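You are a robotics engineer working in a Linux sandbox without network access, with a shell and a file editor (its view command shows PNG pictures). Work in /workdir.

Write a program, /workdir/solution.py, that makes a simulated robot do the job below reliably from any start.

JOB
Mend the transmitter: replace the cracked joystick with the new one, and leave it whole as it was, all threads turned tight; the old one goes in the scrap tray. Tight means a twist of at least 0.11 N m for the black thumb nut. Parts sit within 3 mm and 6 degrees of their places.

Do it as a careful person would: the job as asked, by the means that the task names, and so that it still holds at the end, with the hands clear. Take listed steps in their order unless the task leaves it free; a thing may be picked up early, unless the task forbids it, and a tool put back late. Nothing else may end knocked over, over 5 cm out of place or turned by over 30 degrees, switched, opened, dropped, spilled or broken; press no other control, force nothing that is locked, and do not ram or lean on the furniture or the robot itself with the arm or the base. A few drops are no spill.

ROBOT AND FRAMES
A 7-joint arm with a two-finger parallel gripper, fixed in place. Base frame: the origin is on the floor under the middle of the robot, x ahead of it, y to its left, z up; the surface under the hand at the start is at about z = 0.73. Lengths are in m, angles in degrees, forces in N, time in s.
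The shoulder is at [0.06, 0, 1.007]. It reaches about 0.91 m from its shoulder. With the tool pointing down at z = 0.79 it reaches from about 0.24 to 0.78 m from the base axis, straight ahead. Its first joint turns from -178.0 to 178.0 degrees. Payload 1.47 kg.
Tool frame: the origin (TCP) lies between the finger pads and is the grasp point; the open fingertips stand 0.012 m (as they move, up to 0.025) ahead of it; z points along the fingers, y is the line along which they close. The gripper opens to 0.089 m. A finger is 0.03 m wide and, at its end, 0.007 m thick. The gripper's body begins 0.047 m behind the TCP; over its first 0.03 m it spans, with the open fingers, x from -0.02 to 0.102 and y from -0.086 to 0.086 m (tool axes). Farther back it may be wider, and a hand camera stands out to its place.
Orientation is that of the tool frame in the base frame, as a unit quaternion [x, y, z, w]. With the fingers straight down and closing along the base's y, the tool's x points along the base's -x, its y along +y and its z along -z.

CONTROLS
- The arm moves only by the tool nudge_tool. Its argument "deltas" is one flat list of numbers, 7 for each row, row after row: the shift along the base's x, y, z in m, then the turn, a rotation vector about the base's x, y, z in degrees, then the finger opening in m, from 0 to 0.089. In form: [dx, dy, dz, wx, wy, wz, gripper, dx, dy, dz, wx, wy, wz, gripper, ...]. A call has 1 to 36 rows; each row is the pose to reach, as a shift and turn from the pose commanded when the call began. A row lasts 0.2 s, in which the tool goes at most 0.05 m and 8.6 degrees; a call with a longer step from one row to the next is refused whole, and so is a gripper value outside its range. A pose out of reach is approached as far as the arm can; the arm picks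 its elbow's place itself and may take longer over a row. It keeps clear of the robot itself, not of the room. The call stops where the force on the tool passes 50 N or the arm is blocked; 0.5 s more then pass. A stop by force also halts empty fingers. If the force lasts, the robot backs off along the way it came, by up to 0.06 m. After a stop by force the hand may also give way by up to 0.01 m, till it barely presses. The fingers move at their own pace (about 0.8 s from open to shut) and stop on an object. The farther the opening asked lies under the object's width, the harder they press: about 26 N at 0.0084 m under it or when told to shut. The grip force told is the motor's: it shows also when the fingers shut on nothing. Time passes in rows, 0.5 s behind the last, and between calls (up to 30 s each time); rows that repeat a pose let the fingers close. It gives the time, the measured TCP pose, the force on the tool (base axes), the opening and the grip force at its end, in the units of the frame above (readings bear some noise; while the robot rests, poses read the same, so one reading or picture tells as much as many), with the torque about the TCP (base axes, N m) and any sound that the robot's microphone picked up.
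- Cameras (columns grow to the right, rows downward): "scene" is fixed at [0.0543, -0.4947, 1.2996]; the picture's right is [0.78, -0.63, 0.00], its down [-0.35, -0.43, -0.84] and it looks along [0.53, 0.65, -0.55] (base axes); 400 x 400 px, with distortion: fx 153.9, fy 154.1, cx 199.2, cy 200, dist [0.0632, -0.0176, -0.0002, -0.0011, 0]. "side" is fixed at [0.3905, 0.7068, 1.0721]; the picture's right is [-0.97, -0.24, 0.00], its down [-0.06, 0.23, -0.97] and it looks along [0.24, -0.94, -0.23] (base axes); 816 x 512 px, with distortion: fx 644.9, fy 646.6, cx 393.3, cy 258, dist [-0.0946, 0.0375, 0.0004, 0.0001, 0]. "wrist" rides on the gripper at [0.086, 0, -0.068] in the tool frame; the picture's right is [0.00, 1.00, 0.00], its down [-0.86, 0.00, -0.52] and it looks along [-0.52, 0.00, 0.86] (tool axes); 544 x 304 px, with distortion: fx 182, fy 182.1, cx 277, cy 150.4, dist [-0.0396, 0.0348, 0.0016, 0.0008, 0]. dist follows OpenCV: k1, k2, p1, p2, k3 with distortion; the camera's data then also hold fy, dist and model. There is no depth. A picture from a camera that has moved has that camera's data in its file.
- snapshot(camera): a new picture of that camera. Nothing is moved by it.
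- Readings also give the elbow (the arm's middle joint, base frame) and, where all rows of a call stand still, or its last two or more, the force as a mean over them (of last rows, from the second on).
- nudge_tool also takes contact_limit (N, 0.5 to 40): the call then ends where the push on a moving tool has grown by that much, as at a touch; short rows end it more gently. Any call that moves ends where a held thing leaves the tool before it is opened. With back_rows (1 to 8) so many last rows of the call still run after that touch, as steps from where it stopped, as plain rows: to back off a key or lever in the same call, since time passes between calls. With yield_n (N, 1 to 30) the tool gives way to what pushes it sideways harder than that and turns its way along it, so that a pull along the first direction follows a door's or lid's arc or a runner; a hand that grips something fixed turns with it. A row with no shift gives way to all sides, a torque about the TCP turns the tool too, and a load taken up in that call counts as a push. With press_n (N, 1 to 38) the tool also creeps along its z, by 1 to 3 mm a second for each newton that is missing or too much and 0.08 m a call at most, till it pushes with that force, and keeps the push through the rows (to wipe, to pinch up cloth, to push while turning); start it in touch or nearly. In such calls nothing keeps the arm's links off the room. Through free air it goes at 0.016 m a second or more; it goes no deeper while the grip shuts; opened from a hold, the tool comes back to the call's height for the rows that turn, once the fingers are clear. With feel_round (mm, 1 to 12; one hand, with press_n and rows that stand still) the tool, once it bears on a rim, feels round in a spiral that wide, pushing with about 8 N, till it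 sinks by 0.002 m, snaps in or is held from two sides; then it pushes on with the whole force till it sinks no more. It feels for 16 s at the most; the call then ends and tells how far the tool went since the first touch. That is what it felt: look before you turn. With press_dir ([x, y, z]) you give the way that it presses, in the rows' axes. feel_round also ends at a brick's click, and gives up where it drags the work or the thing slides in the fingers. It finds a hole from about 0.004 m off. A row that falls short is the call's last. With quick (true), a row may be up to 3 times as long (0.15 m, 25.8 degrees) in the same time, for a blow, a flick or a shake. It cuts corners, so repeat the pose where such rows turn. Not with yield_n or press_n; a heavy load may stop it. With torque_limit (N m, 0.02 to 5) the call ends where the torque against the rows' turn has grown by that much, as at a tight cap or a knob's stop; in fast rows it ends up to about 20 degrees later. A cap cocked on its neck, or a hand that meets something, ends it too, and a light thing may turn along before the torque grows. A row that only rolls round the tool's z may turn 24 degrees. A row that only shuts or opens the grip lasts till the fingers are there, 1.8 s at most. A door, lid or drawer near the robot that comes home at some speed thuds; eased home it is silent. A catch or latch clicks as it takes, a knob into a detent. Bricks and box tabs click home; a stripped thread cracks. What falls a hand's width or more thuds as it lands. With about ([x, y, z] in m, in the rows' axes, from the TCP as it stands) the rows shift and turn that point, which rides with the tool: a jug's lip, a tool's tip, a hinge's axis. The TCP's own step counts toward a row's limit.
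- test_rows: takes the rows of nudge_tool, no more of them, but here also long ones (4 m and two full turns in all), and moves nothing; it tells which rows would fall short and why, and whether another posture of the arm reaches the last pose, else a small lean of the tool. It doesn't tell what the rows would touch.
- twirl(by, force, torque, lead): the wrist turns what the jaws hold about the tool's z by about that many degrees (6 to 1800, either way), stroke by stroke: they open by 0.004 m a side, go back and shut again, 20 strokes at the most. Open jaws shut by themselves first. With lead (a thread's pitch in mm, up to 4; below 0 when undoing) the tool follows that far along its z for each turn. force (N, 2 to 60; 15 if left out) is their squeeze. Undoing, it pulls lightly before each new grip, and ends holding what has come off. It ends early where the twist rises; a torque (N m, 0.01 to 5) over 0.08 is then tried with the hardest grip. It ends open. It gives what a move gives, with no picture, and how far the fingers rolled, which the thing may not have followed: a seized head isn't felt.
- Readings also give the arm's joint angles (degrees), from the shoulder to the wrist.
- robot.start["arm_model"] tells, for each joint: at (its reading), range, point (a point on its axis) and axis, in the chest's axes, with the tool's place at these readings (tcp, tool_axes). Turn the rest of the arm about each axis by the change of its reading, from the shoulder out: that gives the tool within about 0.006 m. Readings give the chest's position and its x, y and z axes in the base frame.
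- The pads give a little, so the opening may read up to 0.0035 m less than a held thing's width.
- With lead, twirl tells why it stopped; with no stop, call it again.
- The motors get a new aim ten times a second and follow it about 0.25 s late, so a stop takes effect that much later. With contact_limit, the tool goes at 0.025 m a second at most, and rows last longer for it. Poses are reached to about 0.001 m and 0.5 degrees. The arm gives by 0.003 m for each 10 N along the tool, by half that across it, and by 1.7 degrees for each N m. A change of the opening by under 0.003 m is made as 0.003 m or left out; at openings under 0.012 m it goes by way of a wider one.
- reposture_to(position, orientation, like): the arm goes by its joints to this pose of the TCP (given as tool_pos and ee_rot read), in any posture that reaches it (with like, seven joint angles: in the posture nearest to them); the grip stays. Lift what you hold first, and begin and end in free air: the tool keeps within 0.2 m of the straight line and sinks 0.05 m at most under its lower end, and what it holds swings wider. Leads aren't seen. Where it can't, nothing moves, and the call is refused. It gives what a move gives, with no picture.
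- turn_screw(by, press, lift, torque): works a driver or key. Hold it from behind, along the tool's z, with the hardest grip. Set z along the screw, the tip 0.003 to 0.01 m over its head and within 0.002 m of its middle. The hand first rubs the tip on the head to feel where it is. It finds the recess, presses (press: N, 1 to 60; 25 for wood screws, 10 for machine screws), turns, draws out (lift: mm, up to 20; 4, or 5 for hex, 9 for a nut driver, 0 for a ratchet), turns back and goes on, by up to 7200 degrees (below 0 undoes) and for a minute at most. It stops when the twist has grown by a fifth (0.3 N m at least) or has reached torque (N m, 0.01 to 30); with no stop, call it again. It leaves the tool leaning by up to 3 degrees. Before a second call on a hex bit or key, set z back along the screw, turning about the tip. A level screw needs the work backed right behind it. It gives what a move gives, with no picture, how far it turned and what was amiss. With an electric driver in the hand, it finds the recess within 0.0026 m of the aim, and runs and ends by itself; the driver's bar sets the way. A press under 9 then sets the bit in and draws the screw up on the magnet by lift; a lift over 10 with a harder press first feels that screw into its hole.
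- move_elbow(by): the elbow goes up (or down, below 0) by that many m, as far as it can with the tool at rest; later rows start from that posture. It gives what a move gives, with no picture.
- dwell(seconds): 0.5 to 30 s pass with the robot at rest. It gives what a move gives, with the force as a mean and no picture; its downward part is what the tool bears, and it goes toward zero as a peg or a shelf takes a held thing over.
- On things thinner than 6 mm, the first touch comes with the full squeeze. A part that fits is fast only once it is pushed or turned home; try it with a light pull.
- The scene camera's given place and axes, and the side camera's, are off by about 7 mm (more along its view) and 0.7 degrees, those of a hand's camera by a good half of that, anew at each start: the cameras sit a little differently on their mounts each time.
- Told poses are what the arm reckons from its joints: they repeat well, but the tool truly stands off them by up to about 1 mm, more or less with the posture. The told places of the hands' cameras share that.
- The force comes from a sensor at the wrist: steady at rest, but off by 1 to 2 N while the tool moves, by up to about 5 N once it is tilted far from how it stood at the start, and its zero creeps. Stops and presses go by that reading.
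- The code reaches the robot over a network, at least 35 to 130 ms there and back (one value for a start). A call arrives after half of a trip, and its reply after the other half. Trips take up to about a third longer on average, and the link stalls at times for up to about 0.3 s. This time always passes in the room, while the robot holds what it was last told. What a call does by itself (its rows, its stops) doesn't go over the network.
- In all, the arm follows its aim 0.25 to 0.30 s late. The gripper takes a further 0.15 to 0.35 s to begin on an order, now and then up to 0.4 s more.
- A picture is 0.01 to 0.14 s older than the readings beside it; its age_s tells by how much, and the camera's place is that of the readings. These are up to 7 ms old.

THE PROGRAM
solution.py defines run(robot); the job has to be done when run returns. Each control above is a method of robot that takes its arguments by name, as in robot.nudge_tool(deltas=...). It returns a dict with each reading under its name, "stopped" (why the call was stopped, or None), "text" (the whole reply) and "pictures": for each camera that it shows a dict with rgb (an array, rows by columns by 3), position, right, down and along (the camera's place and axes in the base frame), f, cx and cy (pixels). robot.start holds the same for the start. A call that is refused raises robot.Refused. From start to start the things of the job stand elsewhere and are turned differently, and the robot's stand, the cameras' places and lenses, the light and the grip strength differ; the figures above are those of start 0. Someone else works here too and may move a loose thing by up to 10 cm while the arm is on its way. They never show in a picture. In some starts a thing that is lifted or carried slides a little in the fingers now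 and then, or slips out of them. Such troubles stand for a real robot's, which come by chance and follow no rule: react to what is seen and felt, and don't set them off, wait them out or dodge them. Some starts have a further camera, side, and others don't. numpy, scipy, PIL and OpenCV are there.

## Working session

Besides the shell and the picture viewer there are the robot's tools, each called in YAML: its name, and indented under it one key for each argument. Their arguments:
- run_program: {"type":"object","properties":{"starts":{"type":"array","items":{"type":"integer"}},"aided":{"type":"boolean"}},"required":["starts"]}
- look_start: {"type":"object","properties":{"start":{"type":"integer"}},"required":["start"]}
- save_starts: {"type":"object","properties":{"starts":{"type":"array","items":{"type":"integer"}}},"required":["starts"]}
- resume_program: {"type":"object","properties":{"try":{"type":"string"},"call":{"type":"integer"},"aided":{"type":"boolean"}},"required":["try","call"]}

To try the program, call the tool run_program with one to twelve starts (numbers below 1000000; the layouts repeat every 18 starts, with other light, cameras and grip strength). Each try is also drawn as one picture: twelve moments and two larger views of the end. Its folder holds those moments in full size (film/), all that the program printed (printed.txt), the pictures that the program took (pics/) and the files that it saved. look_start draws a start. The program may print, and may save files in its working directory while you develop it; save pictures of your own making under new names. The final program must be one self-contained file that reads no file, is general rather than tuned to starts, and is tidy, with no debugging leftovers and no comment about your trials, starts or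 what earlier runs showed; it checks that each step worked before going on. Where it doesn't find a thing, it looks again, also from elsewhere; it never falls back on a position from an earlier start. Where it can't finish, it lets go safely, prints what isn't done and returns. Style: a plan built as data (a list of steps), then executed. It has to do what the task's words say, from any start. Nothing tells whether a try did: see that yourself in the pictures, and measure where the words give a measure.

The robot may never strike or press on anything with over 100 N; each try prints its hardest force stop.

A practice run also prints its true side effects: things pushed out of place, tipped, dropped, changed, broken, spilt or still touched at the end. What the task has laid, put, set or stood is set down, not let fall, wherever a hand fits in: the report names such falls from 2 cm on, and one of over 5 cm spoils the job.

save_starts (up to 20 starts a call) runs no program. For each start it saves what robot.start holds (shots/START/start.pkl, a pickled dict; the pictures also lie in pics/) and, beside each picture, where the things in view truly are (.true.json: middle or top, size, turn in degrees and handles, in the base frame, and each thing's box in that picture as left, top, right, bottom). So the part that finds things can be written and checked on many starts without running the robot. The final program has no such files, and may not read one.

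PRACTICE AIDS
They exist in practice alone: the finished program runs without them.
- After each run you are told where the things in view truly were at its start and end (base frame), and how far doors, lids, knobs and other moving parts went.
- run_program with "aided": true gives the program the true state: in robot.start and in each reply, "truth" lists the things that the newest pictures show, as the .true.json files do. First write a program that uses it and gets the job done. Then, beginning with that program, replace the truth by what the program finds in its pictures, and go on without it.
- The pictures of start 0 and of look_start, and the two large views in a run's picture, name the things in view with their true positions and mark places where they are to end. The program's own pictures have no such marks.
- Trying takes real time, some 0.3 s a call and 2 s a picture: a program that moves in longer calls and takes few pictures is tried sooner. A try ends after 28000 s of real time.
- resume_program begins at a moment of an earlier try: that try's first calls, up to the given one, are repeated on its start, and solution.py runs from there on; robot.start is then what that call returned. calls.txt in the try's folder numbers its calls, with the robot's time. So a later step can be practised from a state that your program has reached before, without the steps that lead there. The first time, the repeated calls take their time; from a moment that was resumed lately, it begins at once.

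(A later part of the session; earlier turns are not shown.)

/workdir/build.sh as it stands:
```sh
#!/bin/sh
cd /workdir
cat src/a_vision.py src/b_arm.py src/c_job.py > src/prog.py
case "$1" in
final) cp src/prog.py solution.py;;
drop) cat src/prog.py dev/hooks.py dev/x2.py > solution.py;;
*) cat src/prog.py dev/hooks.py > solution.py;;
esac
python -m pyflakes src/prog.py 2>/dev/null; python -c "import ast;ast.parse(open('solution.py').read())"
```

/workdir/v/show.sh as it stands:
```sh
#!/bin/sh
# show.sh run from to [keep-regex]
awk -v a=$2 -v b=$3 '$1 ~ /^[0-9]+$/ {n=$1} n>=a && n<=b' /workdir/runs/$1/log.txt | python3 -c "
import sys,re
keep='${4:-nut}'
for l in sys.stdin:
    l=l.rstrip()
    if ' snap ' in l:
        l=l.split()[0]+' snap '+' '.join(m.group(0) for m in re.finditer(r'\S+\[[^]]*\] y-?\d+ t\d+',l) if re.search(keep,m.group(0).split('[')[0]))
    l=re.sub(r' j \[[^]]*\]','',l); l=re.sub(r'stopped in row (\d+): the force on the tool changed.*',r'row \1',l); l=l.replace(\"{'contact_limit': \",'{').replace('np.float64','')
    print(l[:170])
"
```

run_program:
  starts: [5001,17342,40213,77777,123456,250019,314159,426880,555555,690123,808081,999331]

```text
start 5001: the program ran to its end; ended at 1054 s after 296 calls; force stops 0; side effects: none; picture: runs/034_start5001/film.png
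truly, at the start (base frame, m): new joystick middle [0.428, 0.149, 0.758], turned -52.0 degrees; joystick middle [0.622, -0.048, 0.782], turned -90.0 degrees; orange face plate middle [0.622, -0.01, 0.785], turned -90.0 degrees; black thumb nut middle [0.622, 0.065, 0.789], turned -90.0 degrees; black thumb nut middle [0.622, -0.085, 0.789], turned -90.0 degrees; cracked joystick middle [0.622, 0.028, 0.782], turned -90.0 degrees; scrap tray inside top [0.617, -0.26, 0.733], turned -111.0 degrees; grey transmitter middle [0.616, -0.01, 0.765], turned -90.0 degrees; scrap tray middle [0.617, -0.26, 0.742], turned -111.0 degrees
truly, at the end (base frame, m): new joystick middle [0.623, 0.028, 0.782], turned -1.0 degrees; joystick middle [0.621, -0.048, 0.782], turned -91.0 degrees; orange face plate middle [0.622, -0.011, 0.785], turned -91.0 degrees; black thumb nut middle [0.623, 0.065, 0.789], turned 110.0 degrees; black thumb nut middle [0.621, -0.085, 0.789], turned 93.0 degrees; cracked joystick middle [0.614, -0.258, 0.761], turned 159.0 degrees; scrap tray inside top [0.617, -0.26, 0.733], turned -111.0 degrees; grey transmitter middle [0.616, -0.01, 0.765], turned -91.0 degrees; transmitter leaflet middle [0.883, 0.08, 0.863], turned -101.0 degrees; scrap tray middle [0.617, -0.26, 0.742], turned -111.0 degrees
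fit the new joystick: the jaws shut to 0.0600 m, not on the part
the left nut bears a twist of 0.19 N m
the right nut bears a twist of 0.19 N m
done: the transmitter is mended

start 17342: the program ran to its end; ended at 996 s after 253 calls; force stops 0; side effects: none; picture: runs/034_start17342/film.png
truly, at the start (base frame, m): new joystick middle [0.678, -0.358, 0.758], turned -99.0 degrees; joystick middle [0.512, -0.509, 0.782], turned -135.0 degrees; orange face plate middle [0.539, -0.482, 0.785], turned -135.0 degrees; black thumb nut middle [0.592, -0.429, 0.789], turned -135.0 degrees; black thumb nut middle [0.486, -0.535, 0.789], turned -135.0 degrees; cracked joystick middle [0.566, -0.455, 0.782], turned -135.0 degrees; scrap tray inside top [0.354, -0.612, 0.733], turned -115.0 degrees
truly, at the end (base frame, m): new joystick middle [0.566, -0.456, 0.782], turned 45.0 degrees; joystick middle [0.512, -0.509, 0.782], turned -136.0 degrees; orange face plate middle [0.539, -0.482, 0.785], turned -136.0 degrees; black thumb nut middle [0.592, -0.43, 0.789], turned 65.0 degrees; black thumb nut middle [0.485, -0.535, 0.789], turned 53.0 degrees; cracked joystick middle [0.338, -0.604, 0.761], turned 155.0 degrees; scrap tray inside top [0.354, -0.612, 0.733], turned -115.0 degrees; grey transmitter middle [0.534, -0.478, 0.765], turned -136.0 degrees; scrap tray middle [0.354, -0.612, 0.742], turned -115.0 degrees; transmitter leaflet middle [0.781, -0.573, 0.863], turned -136.0 degrees
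the left nut bears a twist of 0.18 N m
the right nut bears a twist of 0.18 N m
done: the transmitter is mended

start 40213: the program ran to its end; ended at 1114 s after 348 calls; force stops 0; side effects: none; picture: runs/034_start40213/film.png
truly, at the start (base frame, m): new joystick middle [0.596, -0.192, 0.758], turned 15.0 degrees; joystick middle [0.441, -0.509, 0.782], turned -135.0 degrees; orange face plate middle [0.468, -0.482, 0.785], turned -135.0 degrees; black thumb nut middle [0.521, -0.429, 0.789], turned -135.0 degrees; black thumb nut middle [0.415, -0.535, 0.789], turned -135.0 degrees; cracked joystick middle [0.495, -0.455, 0.782], turned -135.0 degrees; scrap tray inside top [0.293, -0.672, 0.733], turned -122.0 degrees; grey transmitter middle [0.464, -0.478, 0.765], turned -135.0 degrees; scrap tray middle [0.293, -0.672, 0.742], turned -122.0 degrees
truly, at the end (base frame, m): new joystick middle [0.495, -0.457, 0.782], turned 44.0 degrees; joystick middle [0.441, -0.508, 0.782], turned -136.0 degrees; orange face plate middle [0.468, -0.483, 0.785], turned -136.0 degrees; black thumb nut middle [0.521, -0.43, 0.789], turned 62.0 degrees; black thumb nut middle [0.414, -0.535, 0.789], turned 49.0 degrees; cracked joystick middle [0.275, -0.661, 0.761], turned 148.0 degrees; scrap tray inside top [0.293, -0.672, 0.733], turned -122.0 degrees; grey transmitter middle [0.464, -0.478, 0.765], turned -136.0 degrees; transmitter leaflet middle [0.708, -0.596, 0.863], turned -143.0 degrees; scrap tray middle [0.293, -0.672, 0.742], turned -122.0 degrees
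fit the new joystick: the hand met something on its way down
fit the new joystick: the jaws shut to 0.0600 m, not on the part
the left nut bears a twist of 0.15 N m
the right nut bears a twist of 0.17 N m
done: the transmitter is mended

start 77777: the program ran to its end; ended at 987 s after 259 calls; force stops 0; side effects: none; picture: runs/034_start77777/film.png
truly, at the start (base frame, m): new joystick middle [0.639, -0.453, 0.758], turned -118.0 degrees; joystick middle [0.441, -0.509, 0.782], turned -135.0 degrees; orange face plate middle [0.468, -0.482, 0.785], turned -135.0 degrees; black thumb nut middle [0.521, -0.429, 0.789], turned -135.0 degrees; black thumb nut middle [0.415, -0.535, 0.789], turned -135.0 degrees; cracked joystick middle [0.495, -0.455, 0.782], turned -135.0 degrees; scrap tray inside top [0.343, -0.662, 0.733], turned -162.0 degrees; scrap tray middle [0.343, -0.662, 0.742], turned -162.0 degrees; grey transmitter middle [0.464, -0.478, 0.765], turned -135.0 degrees
truly, at the end (base frame, m): new joystick middle [0.495, -0.455, 0.782], turned 45.0 degrees; joystick middle [0.441, -0.508, 0.782], turned -135.0 degrees; orange face plate middle [0.468, -0.482, 0.785], turned -135.0 degrees; black thumb nut middle [0.521, -0.429, 0.789], turned 58.0 degrees; black thumb nut middle [0.415, -0.535, 0.789], turned 48.0 degrees; cracked joystick middle [0.337, -0.642, 0.761], turned 108.0 degrees; scrap tray inside top [0.343, -0.662, 0.733], turned -162.0 degrees; grey transmitter middle [0.464, -0.478, 0.765], turned -135.0 degrees; scrap tray middle [0.343, -0.662, 0.742], turned -162.0 degrees; transmitter leaflet middle [0.687, -0.631, 0.863], turned -140.0 degrees
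the left nut bears a twist of 0.19 N m
the right nut bears a twist of 0.18 N m
done: the transmitter is mended

start 123456: the program ran to its end; ended at 991 s after 236 calls; force stops 0; side effects: none; picture: runs/034_start123456/film.png
truly, at the start (base frame, m): new joystick middle [0.657, 0.227, 0.758], turned 131.0 degrees; joystick middle [0.622, -0.098, 0.782], turned -90.0 degrees; orange face plate middle [0.622, -0.06, 0.785], turned -90.0 degrees; black thumb nut middle [0.622, 0.015, 0.789], turned -90.0 degrees; black thumb nut middle [0.622, -0.135, 0.789], turned -90.0 degrees; cracked joystick middle [0.622, -0.022, 0.782], turned -90.0 degrees; scrap tray inside top [0.632, -0.298, 0.733], turned -77.0 degrees; grey transmitter middle [0.616, -0.06, 0.765], turned -90.0 degrees; scrap tray middle [0.632, -0.298, 0.742], turned -77.0 degrees
truly, at the end (base frame, m): new joystick middle [0.622, -0.022, 0.782], turned 179.0 degrees; joystick middle [0.621, -0.098, 0.782], turned -90.0 degrees; orange face plate middle [0.622, -0.06, 0.785], turned -91.0 degrees; black thumb nut middle [0.623, 0.015, 0.789], turned 102.0 degrees; black thumb nut middle [0.621, -0.135, 0.789], turned 117.0 degrees; cracked joystick middle [0.63, -0.299, 0.761], turned -167.0 degrees; scrap tray inside top [0.632, -0.298, 0.733], turned -77.0 degrees; grey transmitter middle [0.616, -0.06, 0.765], turned -91.0 degrees; transmitter leaflet middle [0.849, -0.145, 0.863], turned -80.0 degrees; scrap tray middle [0.632, -0.298, 0.742], turned -77.0 degrees
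the left nut bears a twist of 0.19 N m
the right nut bears a twist of 0.20 N m
done: the transmitter is mended

start 250019: the program ran to its end; ended at 1004 s after 257 calls; force stops 0; side effects: none; picture: runs/034_start250019/film.png
truly, at the start (base frame, m): new joystick middle [0.639, -0.453, 0.758], turned -118.0 degrees; joystick middle [0.441, -0.509, 0.782], turned -135.0 degrees; orange face plate middle [0.468, -0.482, 0.785], turned -135.0 degrees; black thumb nut middle [0.521, -0.429, 0.789], turned -135.0 degrees; black thumb nut middle [0.415, -0.535, 0.789], turned -135.0 degrees; cracked joystick middle [0.495, -0.455, 0.782], turned -135.0 degrees; scrap tray inside top [0.343, -0.662, 0.733], turned -162.0 degrees; grey transmitter middle [0.464, -0.478, 0.765], turned -135.0 degrees
truly, at the end (base frame, m): new joystick middle [0.495, -0.456, 0.782], turned 44.0 degrees; joystick middle [0.441, -0.508, 0.782], turned -136.0 degrees; orange face plate middle [0.468, -0.482, 0.785], turned -136.0 degrees; black thumb nut middle [0.521, -0.43, 0.789], turned 59.0 degrees; black thumb nut middle [0.414, -0.535, 0.789], turned 44.0 degrees; cracked joystick middle [0.337, -0.642, 0.761], turned 108.0 degrees; scrap tray inside top [0.343, -0.662, 0.733], turned -162.0 degrees; grey transmitter middle [0.464, -0.478, 0.765], turned -136.0 degrees; scrap tray middle [0.343, -0.662, 0.742], turned -162.0 degrees; transmitter leaflet middle [0.687, -0.631, 0.863], turned -140.0 degrees
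the left nut bears a twist of 0.20 N m
the right nut bears a twist of 0.20 N m
done: the transmitter is mended

start 314159: the program ran to its end; ended at 978 s after 235 calls; force stops 0; side effects: none; picture: runs/034_start314159/film.png
truly, at the start (base frame, m): new joystick middle [0.515, 0.096, 0.758], turned 169.0 degrees; joystick middle [0.622, -0.098, 0.782], turned -90.0 degrees; orange face plate middle [0.622, -0.06, 0.785], turned -90.0 degrees; black thumb nut middle [0.622, 0.015, 0.789], turned -90.0 degrees; black thumb nut middle [0.622, -0.135, 0.789], turned -90.0 degrees; cracked joystick middle [0.622, -0.022, 0.782], turned -90.0 degrees; scrap tray inside top [0.56, -0.37, 0.733], turned -119.0 degrees; grey transmitter middle [0.616, -0.06, 0.765], turned -90.0 degrees
truly, at the end (base frame, m): new joystick middle [0.622, -0.021, 0.782], turned -91.0 degrees; joystick middle [0.621, -0.097, 0.782], turned -91.0 degrees; orange face plate middle [0.622, -0.059, 0.785], turned -91.0 degrees; black thumb nut middle [0.623, 0.015, 0.789], turned 106.0 degrees; black thumb nut middle [0.621, -0.135, 0.789], turned 117.0 degrees; cracked joystick middle [0.557, -0.368, 0.761], turned 151.0 degrees; scrap tray inside top [0.56, -0.37, 0.733], turned -119.0 degrees; grey transmitter middle [0.616, -0.06, 0.765], turned -91.0 degrees; transmitter leaflet middle [0.871, -0.175, 0.863], turned -77.0 degrees; scrap tray middle [0.56, -0.37, 0.742], turned -119.0 degrees
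the left nut bears a twist of 0.20 N m
the right nut bears a twist of 0.21 N m
done: the transmitter is mended

start 426880: the program ran to its end; ended at 996 s after 261 calls; force stops 0; side effects: none; picture: runs/034_start426880/film.png
truly, at the start (base frame, m): new joystick middle [0.53, 0.114, 0.758], turned 134.0 degrees; joystick middle [0.622, -0.098, 0.782], turned -90.0 degrees; orange face plate middle [0.622, -0.06, 0.785], turned -90.0 degrees; black thumb nut middle [0.622, 0.015, 0.789], turned -90.0 degrees; black thumb nut middle [0.622, -0.135, 0.789], turned -90.0 degrees; cracked joystick middle [0.622, -0.022, 0.782], turned -90.0 degrees; scrap tray inside top [0.623, -0.329, 0.733], turned -71.0 degrees; scrap tray middle [0.623, -0.329, 0.742], turned -71.0 degrees; grey transmitter middle [0.616, -0.06, 0.765], turned -90.0 degrees
truly, at the end (base frame, m): new joystick middle [0.623, -0.022, 0.782], turned 179.0 degrees; joystick middle [0.621, -0.097, 0.782], turned -91.0 degrees; orange face plate middle [0.622, -0.06, 0.785], turned -91.0 degrees; black thumb nut middle [0.623, 0.015, 0.789], turned 103.0 degrees; black thumb nut middle [0.621, -0.135, 0.789], turned 114.0 degrees; cracked joystick middle [0.622, -0.328, 0.761], turned 109.0 degrees; scrap tray inside top [0.623, -0.329, 0.733], turned -71.0 degrees; grey transmitter middle [0.616, -0.06, 0.765], turned -91.0 degrees; transmitter leaflet middle [0.82, -0.08, 0.863], turned -88.0 degrees; scrap tray middle [0.623, -0.329, 0.742], turned -71.0 degrees
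the left nut bears a twist of 0.19 N m
the right nut bears a twist of 0.18 N m
done: the transmitter is mended

start 555555: the program ran to its end; ended at 968 s after 233 calls; force stops 0; side effects: none; picture: runs/034_start555555/film.png
truly, at the start (base frame, m): new joystick middle [0.711, -0.179, 0.758], turned -110.0 degrees; joystick middle [0.547, -0.403, 0.782], turned -135.0 degrees; orange face plate middle [0.574, -0.376, 0.785], turned -135.0 degrees; black thumb nut middle [0.627, -0.323, 0.789], turned -135.0 degrees; black thumb nut middle [0.521, -0.429, 0.789], turned -135.0 degrees; cracked joystick middle [0.601, -0.349, 0.782], turned -135.0 degrees; scrap tray inside top [0.353, -0.447, 0.733], turned -159.0 degrees
truly, at the end (base frame, m): new joystick middle [0.601, -0.35, 0.782], turned -46.0 degrees; joystick middle [0.547, -0.403, 0.782], turned -136.0 degrees; orange face plate middle [0.574, -0.377, 0.785], turned -136.0 degrees; black thumb nut middle [0.628, -0.324, 0.789], turned 40.0 degrees; black thumb nut middle [0.52, -0.429, 0.789], turned 58.0 degrees; cracked joystick middle [0.352, -0.444, 0.761], turned 111.0 degrees; scrap tray inside top [0.353, -0.447, 0.733], turned -159.0 degrees; grey transmitter middle [0.57, -0.372, 0.765], turned -136.0 degrees; scrap tray middle [0.353, -0.447, 0.742], turned -159.0 degrees; transmitter leaflet middle [0.816, -0.517, 0.863], turned -138.0 degrees
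the left nut bears a twist of 0.22 N m
the right nut bears a twist of 0.20 N m
done: the transmitter is mended

start 690123: the program ran to its end; ended at 983 s after 234 calls; force stops 0; side effects: none; picture: runs/034_start690123/film.png
truly, at the start (base frame, m): new joystick middle [0.711, -0.179, 0.758], turned -110.0 degrees; joystick middle [0.547, -0.403, 0.782], turned -135.0 degrees; orange face plate middle [0.574, -0.376, 0.785], turned -135.0 degrees; black thumb nut middle [0.627, -0.323, 0.789], turned -135.0 degrees; black thumb nut middle [0.521, -0.429, 0.789], turned -135.0 degrees; cracked joystick middle [0.601, -0.349, 0.782], turned -135.0 degrees; scrap tray inside top [0.353, -0.447, 0.733], turned -159.0 degrees; grey transmitter middle [0.57, -0.372, 0.765], turned -135.0 degrees
truly, at the end (base frame, m): new joystick middle [0.601, -0.349, 0.782], turned -45.0 degrees; joystick middle [0.547, -0.402, 0.782], turned -135.0 degrees; orange face plate middle [0.574, -0.376, 0.785], turned -136.0 degrees; black thumb nut middle [0.627, -0.324, 0.789], turned 43.0 degrees; black thumb nut middle [0.521, -0.429, 0.789], turned 61.0 degrees; cracked joystick middle [0.352, -0.443, 0.761], turned 111.0 degrees; scrap tray inside top [0.353, -0.447, 0.733], turned -159.0 degrees; grey transmitter middle [0.57, -0.372, 0.765], turned -135.0 degrees; scrap tray middle [0.353, -0.447, 0.742], turned -159.0 degrees; transmitter leaflet middle [0.816, -0.517, 0.863], turned -138.0 degrees
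the left nut bears a twist of 0.20 N m
the right nut bears a twist of 0.20 N m
done: the transmitter is mended

start 808081: the program ran to its end; ended at 1096 s after 312 calls; force stops 0; side effects: none; picture: runs/034_start808081/film.png
truly, at the start (base frame, m): new joystick middle [0.54, 0.266, 0.758], turned -17.0 degrees; joystick middle [0.622, 0.052, 0.782], turned -90.0 degrees; orange face plate middle [0.622, 0.09, 0.785], turned -90.0 degrees; black thumb nut middle [0.622, 0.165, 0.789], turned -90.0 degrees; black thumb nut middle [0.622, 0.015, 0.789], turned -90.0 degrees; cracked joystick middle [0.622, 0.128, 0.782], turned -90.0 degrees; scrap tray inside top [0.562, -0.142, 0.733], turned -87.0 degrees; grey transmitter middle [0.616, 0.09, 0.765], turned -90.0 degrees
truly, at the end (base frame, m): new joystick middle [0.622, 0.128, 0.782], turned 90.0 degrees; joystick middle [0.621, 0.052, 0.782], turned -91.0 degrees; orange face plate middle [0.622, 0.09, 0.785], turned -91.0 degrees; black thumb nut middle [0.623, 0.165, 0.789], turned 92.0 degrees; black thumb nut middle [0.621, 0.015, 0.789], turned 69.0 degrees; cracked joystick middle [0.559, -0.141, 0.761], turned -177.0 degrees; scrap tray inside top [0.562, -0.142, 0.733], turned -87.0 degrees; grey transmitter middle [0.616, 0.09, 0.765], turned -91.0 degrees; transmitter leaflet middle [0.898, 0.083, 0.863], turned -94.0 degrees; scrap tray middle [0.562, -0.142, 0.742], turned -87.0 degrees
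take the right nut off: the part slipped out of the fingers
fit the new joystick: the part slipped out of the fingers
the left nut bears a twist of 0.18 N m
the right nut bears a twist of 0.21 N m
done: the transmitter is mended

start 999331: the program ran to its end; ended at 969 s after 238 calls; force stops 0; side effects: none; picture: runs/034_start999331/film.png
truly, at the start (base frame, m): new joystick middle [0.54, 0.266, 0.758], turned -17.0 degrees; joystick middle [0.622, 0.052, 0.782], turned -90.0 degrees; orange face plate middle [0.622, 0.09, 0.785], turned -90.0 degrees; black thumb nut middle [0.622, 0.165, 0.789], turned -90.0 degrees; black thumb nut middle [0.622, 0.015, 0.789], turned -90.0 degrees; cracked joystick middle [0.622, 0.128, 0.782], turned -90.0 degrees; scrap tray inside top [0.562, -0.142, 0.733], turned -87.0 degrees
truly, at the end (base frame, m): new joystick middle [0.623, 0.128, 0.782], turned -1.0 degrees; joystick middle [0.621, 0.053, 0.782], turned -91.0 degrees; orange face plate middle [0.622, 0.09, 0.785], turned -91.0 degrees; black thumb nut middle [0.623, 0.165, 0.789], turned 88.0 degrees; black thumb nut middle [0.621, 0.015, 0.789], turned 106.0 degrees; cracked joystick middle [0.558, -0.142, 0.761], turned -178.0 degrees; scrap tray inside top [0.562, -0.142, 0.733], turned -87.0 degrees; grey transmitter middle [0.616, 0.09, 0.765], turned -91.0 degrees; transmitter leaflet middle [0.898, 0.083, 0.863], turned -94.0 degrees; scrap tray middle [0.562, -0.142, 0.742], turned -87.0 degrees
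the left nut bears a twist of 0.21 N m
the right nut bears a twist of 0.19 N m
done: the transmitter is mended
```

```bash
cd /workdir; ls runs/034_start5001 | head; head -3 runs/034_start5001/calls.txt | cut -c1-250; ls runs/034_start5001/pics | wc -l; grep -n -i "stop" runs/034_start5001/calls.txt | cut -c1-160 | head -30
```

```text
calls.txt
film
film.png
pics
printed.txt
solution.py
1 1.7 s nudge_tool
2 4.9 s reposture_to
3 6.0 s nudge_tool
148
```

```bash
cd /workdir; cp solution.py final_v4.py; ./build.sh
```

```text
(no output)
```

run_program:
  starts: [5001,40213]
  aided: true

```text
start 5001: the program ran to its end; ended at 976 s after 243 calls; force stops 0; side effects: none; picture: runs/035_start5001/film.png
truly, at the start (base frame, m): new joystick middle [0.428, 0.149, 0.758], turned -52.0 degrees; joystick middle [0.622, -0.048, 0.782], turned -90.0 degrees; orange face plate middle [0.622, -0.01, 0.785], turned -90.0 degrees; black thumb nut middle [0.622, 0.065, 0.789], turned -90.0 degrees; black thumb nut middle [0.622, -0.085, 0.789], turned -90.0 degrees; cracked joystick middle [0.622, 0.028, 0.782], turned -90.0 degrees; scrap tray inside top [0.617, -0.26, 0.733], turned -111.0 degrees; grey transmitter middle [0.616, -0.01, 0.765], turned -90.0 degrees; scrap tray middle [0.617, -0.26, 0.742], turned -111.0 degrees
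truly, at the end (base frame, m): new joystick middle [0.623, 0.028, 0.782], turned 0.0 degrees; joystick middle [0.621, -0.048, 0.782], turned -91.0 degrees; orange face plate middle [0.622, -0.01, 0.785], turned -91.0 degrees; black thumb nut middle [0.623, 0.065, 0.789], turned 111.0 degrees; black thumb nut middle [0.621, -0.085, 0.789], turned 112.0 degrees; cracked joystick middle [0.614, -0.259, 0.761], turned 159.0 degrees; scrap tray inside top [0.617, -0.26, 0.733], turned -111.0 degrees; grey transmitter middle [0.616, -0.01, 0.765], turned -91.0 degrees; transmitter leaflet middle [0.883, 0.08, 0.863], turned -101.0 degrees; scrap tray middle [0.617, -0.26, 0.742], turned -111.0 degrees
[228] the left nut bears a twist of 0.18 N m
[242] the right nut bears a twist of 0.18 N m
[243] done: the transmitter is mended

start 40213: the program ran to its end; ended at 1011 s after 297 calls; force stops 0; side effects: none; picture: runs/035_start40213/film.png
truly, at the start (base frame, m): new joystick middle [0.596, -0.192, 0.758], turned 15.0 degrees; joystick middle [0.441, -0.509, 0.782], turned -135.0 degrees; orange face plate middle [0.468, -0.482, 0.785], turned -135.0 degrees; black thumb nut middle [0.521, -0.429, 0.789], turned -135.0 degrees; black thumb nut middle [0.415, -0.535, 0.789], turned -135.0 degrees; cracked joystick middle [0.495, -0.455, 0.782], turned -135.0 degrees; scrap tray inside top [0.293, -0.672, 0.733], turned -122.0 degrees; grey transmitter middle [0.464, -0.478, 0.765], turned -135.0 degrees; scrap tray middle [0.293, -0.672, 0.742], turned -122.0 degrees
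truly, at the end (base frame, m): new joystick middle [0.495, -0.456, 0.782], turned 44.0 degrees; joystick middle [0.441, -0.508, 0.782], turned -136.0 degrees; orange face plate middle [0.469, -0.482, 0.785], turned -136.0 degrees; black thumb nut middle [0.521, -0.43, 0.789], turned 62.0 degrees; black thumb nut middle [0.414, -0.535, 0.789], turned 47.0 degrees; cracked joystick middle [0.276, -0.662, 0.761], turned 148.0 degrees; scrap tray inside top [0.293, -0.672, 0.733], turned -122.0 degrees; grey transmitter middle [0.464, -0.478, 0.765], turned -136.0 degrees; transmitter leaflet middle [0.708, -0.596, 0.863], turned -143.0 degrees; scrap tray middle [0.293, -0.672, 0.742], turned -122.0 degrees
[250] the left nut bears a twist of 0.17 N m
[295] the right nut bears a twist of 0.16 N m
[297] done: the transmitter is mended
```

```bash
cd /workdir; cp final_v4.py solution.py; grep "STEP fit\|STEP put the face" runs/035_start5001/log.txt runs/035_start40213/log.txt | cut -c1-90; for r in 5001 40213; do echo; sed -n '118,150p' runs/034_start$r/calls.txt | awk '{printf "%s:%s:%s ", $1,$2,substr($4,1,2)}'; done; echo; ls runs/034_start5001/pics | sed -n '60,80p' | tr '\n' ' '; v/show.sh 035_start5001 121 134 new | cut -c1-140
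```

```text
runs/035_start5001/log.txt:== STEP fit the new joystick call 110
runs/035_start5001/log.txt:== STEP put the face plate back call 131
runs/035_start40213/log.txt:== STEP fit the new joystick call 108
runs/035_start40213/log.txt:== STEP put the face plate back call 129

118:528.3:nu 119:528.4:sn 120:530.6:nu 121:530.7:sn 122:534.8:nu 123:535.6:nu 124:535.7:sn 125:537.3:nu 126:538.9:nu 127:540.7:nu 128:543.3:nu 129:543.4:sn 130:546.3:nu 131:547.1:nu 132:548.1:nu 133:548.2:sn 134:551.0:nu 135:551.1:sn 136:553.9:nu 137:554.0:sn 138:556.8:nu 139:556.9:sn 140:559.7:nu 141:559.8:sn 142:571.0:nu 143:573.1:nu 144:574.1:nu 145:574.2:sn 146:577.0:nu 147:577.1:sn 148:579.9:nu 149:580.0:sn 150:582.8:nu 
118:518.8:nu 119:518.9:sn 120:521.1:nu 121:521.2:sn 122:525.3:nu 123:526.6:nu 124:528.2:nu 125:530.0:nu 126:533.5:nu 127:533.6:sn 128:536.4:nu 129:536.5:sn 130:538.8:nu 131:538.9:sn 132:542.7:nu 133:542.9:sn 134:544.5:nu 135:546.1:nu 136:548.0:nu 137:550.8:nu 138:550.9:sn 139:553.9:nu 140:554.7:nu 141:555.9:nu 142:556.0:sn 143:558.9:nu 144:559.0:sn 145:561.8:nu 146:561.9:sn 147:564.8:nu 148:564.9:sn 149:567.7:nu 150:567.8:sn 
139_wrist.png 141_wrist.json 141_wrist.png 144_wrist.json 144_wrist.png 149_wrist.json 149_wrist.png 153_wrist.json 153_wrist.png 155_wrist.json 155_wrist.png 158_wrist.json 158_wrist.png 160_wrist.json 160_wrist.png 162_wrist.json 162_wrist.png 166_wrist.json 166_wrist.png 168_wrist.json 168_wrist.png 121 snap new_joy[428, 149, 752] y-52 t0
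    check_grip ('new joystick', True, '(-0.2 0.0 0.3 | 0.2 -0.1 -0.3)', '(428.1 149.5 752.7 y37.8 t0.1)', ([0.86], 1))
    carrying_height 115
122 nudge  t536 (428.0 148.9 845.6 y38.1 t0.3) g 0.046 F [0.2, -0.1, -0.7] Tz -0.02
123 nudge  t538 (621.9 27.3 845.5 y89.6 t0.2) g 0.046 F [0.2, -0.6, -0.7] Tz 0.0
124 snap new_joy[622, 27, 804] y-1 t0
    check_grip ('new joystick', True, '(-0.4 -0.0 0.2 | 0.2 -0.2 -0.3)', '(621.9 26.6 804.6 y89.2 t0.1)', ([0.83], 1))
    track (True, '(621.4 -10.8 770.4 y-0.5 t0.0)', ([0.99], 1))
125 nudge {4.0} t540 (621.5 27.9 817.5 y89.5 t0.2) g 0.046 F [0.1, -0.5, -0.2] Tz -0.01
126 snap new_joy[621, 28, 776] y-1 t0
    check_grip ('new joystick', True, '(-0.8 0.0 -0.1 | 0.2 0.2 -0.3)', '(621.6 27.0 776.3 y89.2 t0.4)', ([0.84], 1))
    track (True, '(621.6 -10.5 770.5 y-0.4 t0.0)', ([0.97], 1))
127 nudge  t542 (621.5 28.0 815.4 y90.0 t0.4) g 0.046 F [0.3, -0.1, -0.6] Tz -0.01
128 nudge {3.0} t547 (621.9 28.1 795.1 y90.0 t0.4) g 0.046 F [0.1, -0.2, 0.4] Tz 0.0  STOP row 24
    lower -0.4
129 nudge  t548 (621.9 28.1 795.1 y90.0 t0.4) g 0.058 F [0.2, -0.3, -0.1] Tz 0.0
130 nudge  t550 (621.2 28.0 865.6 y90.0 t0.4) g 0.058 F [0.0, -0.3, 0.1] Tz 0.0
131 snap new_joy[622, 28, 754] y0 t0
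    track (True, '(621.3 -10.4 770.3 y-0.4 t0.0)', ([0.99], 1))
== STEP put the face plate back call 131
132 nudge  t553 (621.0 -10.4 864.7 y-0.6 t0.2) g 0.058 F [0.1, -0.1, 0.1] Tz -0.01
133 snap new_joy[622, 28, 754] y0 t0
    track (True, '(621.9 -10.4 770.8 y-0.5 t0.0)', ([1.0, 0.94], 2))
    best_grasp ('plate', 0, 'lean', 0, 'ends 0', 'cost 0.0', '(399.7 -10.3 771.1 y89.2 t0.0)', 'clr 15.7')
134 nudge  t557 (399.4 -10.1 864.8 y89.2 t0.2) g 0.0232 F [0.2, -0.1, -0.2] Tz -0.01
```

```bash
cd /workdir && cmp solution.py final_v4.py && echo same && wc -l solution.py && ls runs | tail -30 && ls runs/034_start5001 runs/034_start5001/pics | head -120
```

```text
same
1645 solution.py
032_start103
032_start104
032_start105
032_start106
032_start107
032_start108
032_start109
033_start110
033_start111
033_start112
033_start113
033_start114
033_start115
033_start116
033_start117
033_start118
034_start123456
034_start17342
034_start250019
034_start314159
034_start40213
034_start426880
034_start5001
034_start555555
034_start690123
034_start77777
034_start808081
034_start999331
035_start40213
035_start5001
runs/034_start5001:
calls.txt
film
film.png
pics
printed.txt
solution.py

runs/034_start5001/pics:
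000_scene.json
000_scene.png
000_side.json
000_side.png
000_wrist.json
000_wrist.png
005_wrist.json
005_wrist.png
007_wrist.json
007_wrist.png
009_wrist.json
009_wrist.png
012_wrist.json
012_wrist.png
023_wrist.json
023_wrist.png
025_wrist.json
025_wrist.png
028_wrist.json
028_wrist.png
031_wrist.json
031_wrist.png
033_wrist.json
033_wrist.png
036_wrist.json
036_wrist.png
038_wrist.json
038_wrist.png
059_wrist.json
059_wrist.png
066_wrist.json
066_wrist.png
068_wrist.json
068_wrist.png
087_wrist.json
087_wrist.png
096_wrist.json
096_wrist.png
098_wrist.json
098_wrist.png
106_wrist.json
106_wrist.png
112_wrist.json
112_wrist.png
114_wrist.json
114_wrist.png
120_wrist.json
120_wrist.png
123_wrist.json
123_wrist.png
129_wrist.json
129_wrist.png
131_wrist.json
131_wrist.png
133_wrist.json
133_wrist.png
136_wrist.json
136_wrist.png
139_wrist.json
139_wrist.png
141_wrist.json
141_wrist.png
144_wrist.json
144_wrist.png
149_wrist.json
149_wrist.png
153_wrist.json
153_wrist.png
155_wrist.json
155_wrist.png
158_wrist.json
158_wrist.png
160_wrist.json
160_wrist.png
162_wrist.json
162_wrist.png
166_wrist.json
166_wrist.png
168_wrist.json
168_wrist.png
170_wrist.json
170_wrist.png
172_wrist.json
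172_wrist.png
175_wrist.json
175_wrist.png
178_wrist.json
178_wrist.png
180_wrist.json
180_wrist.png
182_wrist.json
182_wrist.png
185_wrist.json
185_wrist.png
188_wrist.json
188_wrist.png
191_wrist.json
191_wrist.png
196_wrist.json
196_wrist.png
198_wrist.json
198_wrist.png
200_wrist.json
200_wrist.png
202_wrist.json
202_wrist.png
204_wrist.json
204_wrist.png
207_wrist.json
207_wrist.png
211_wrist.json
```

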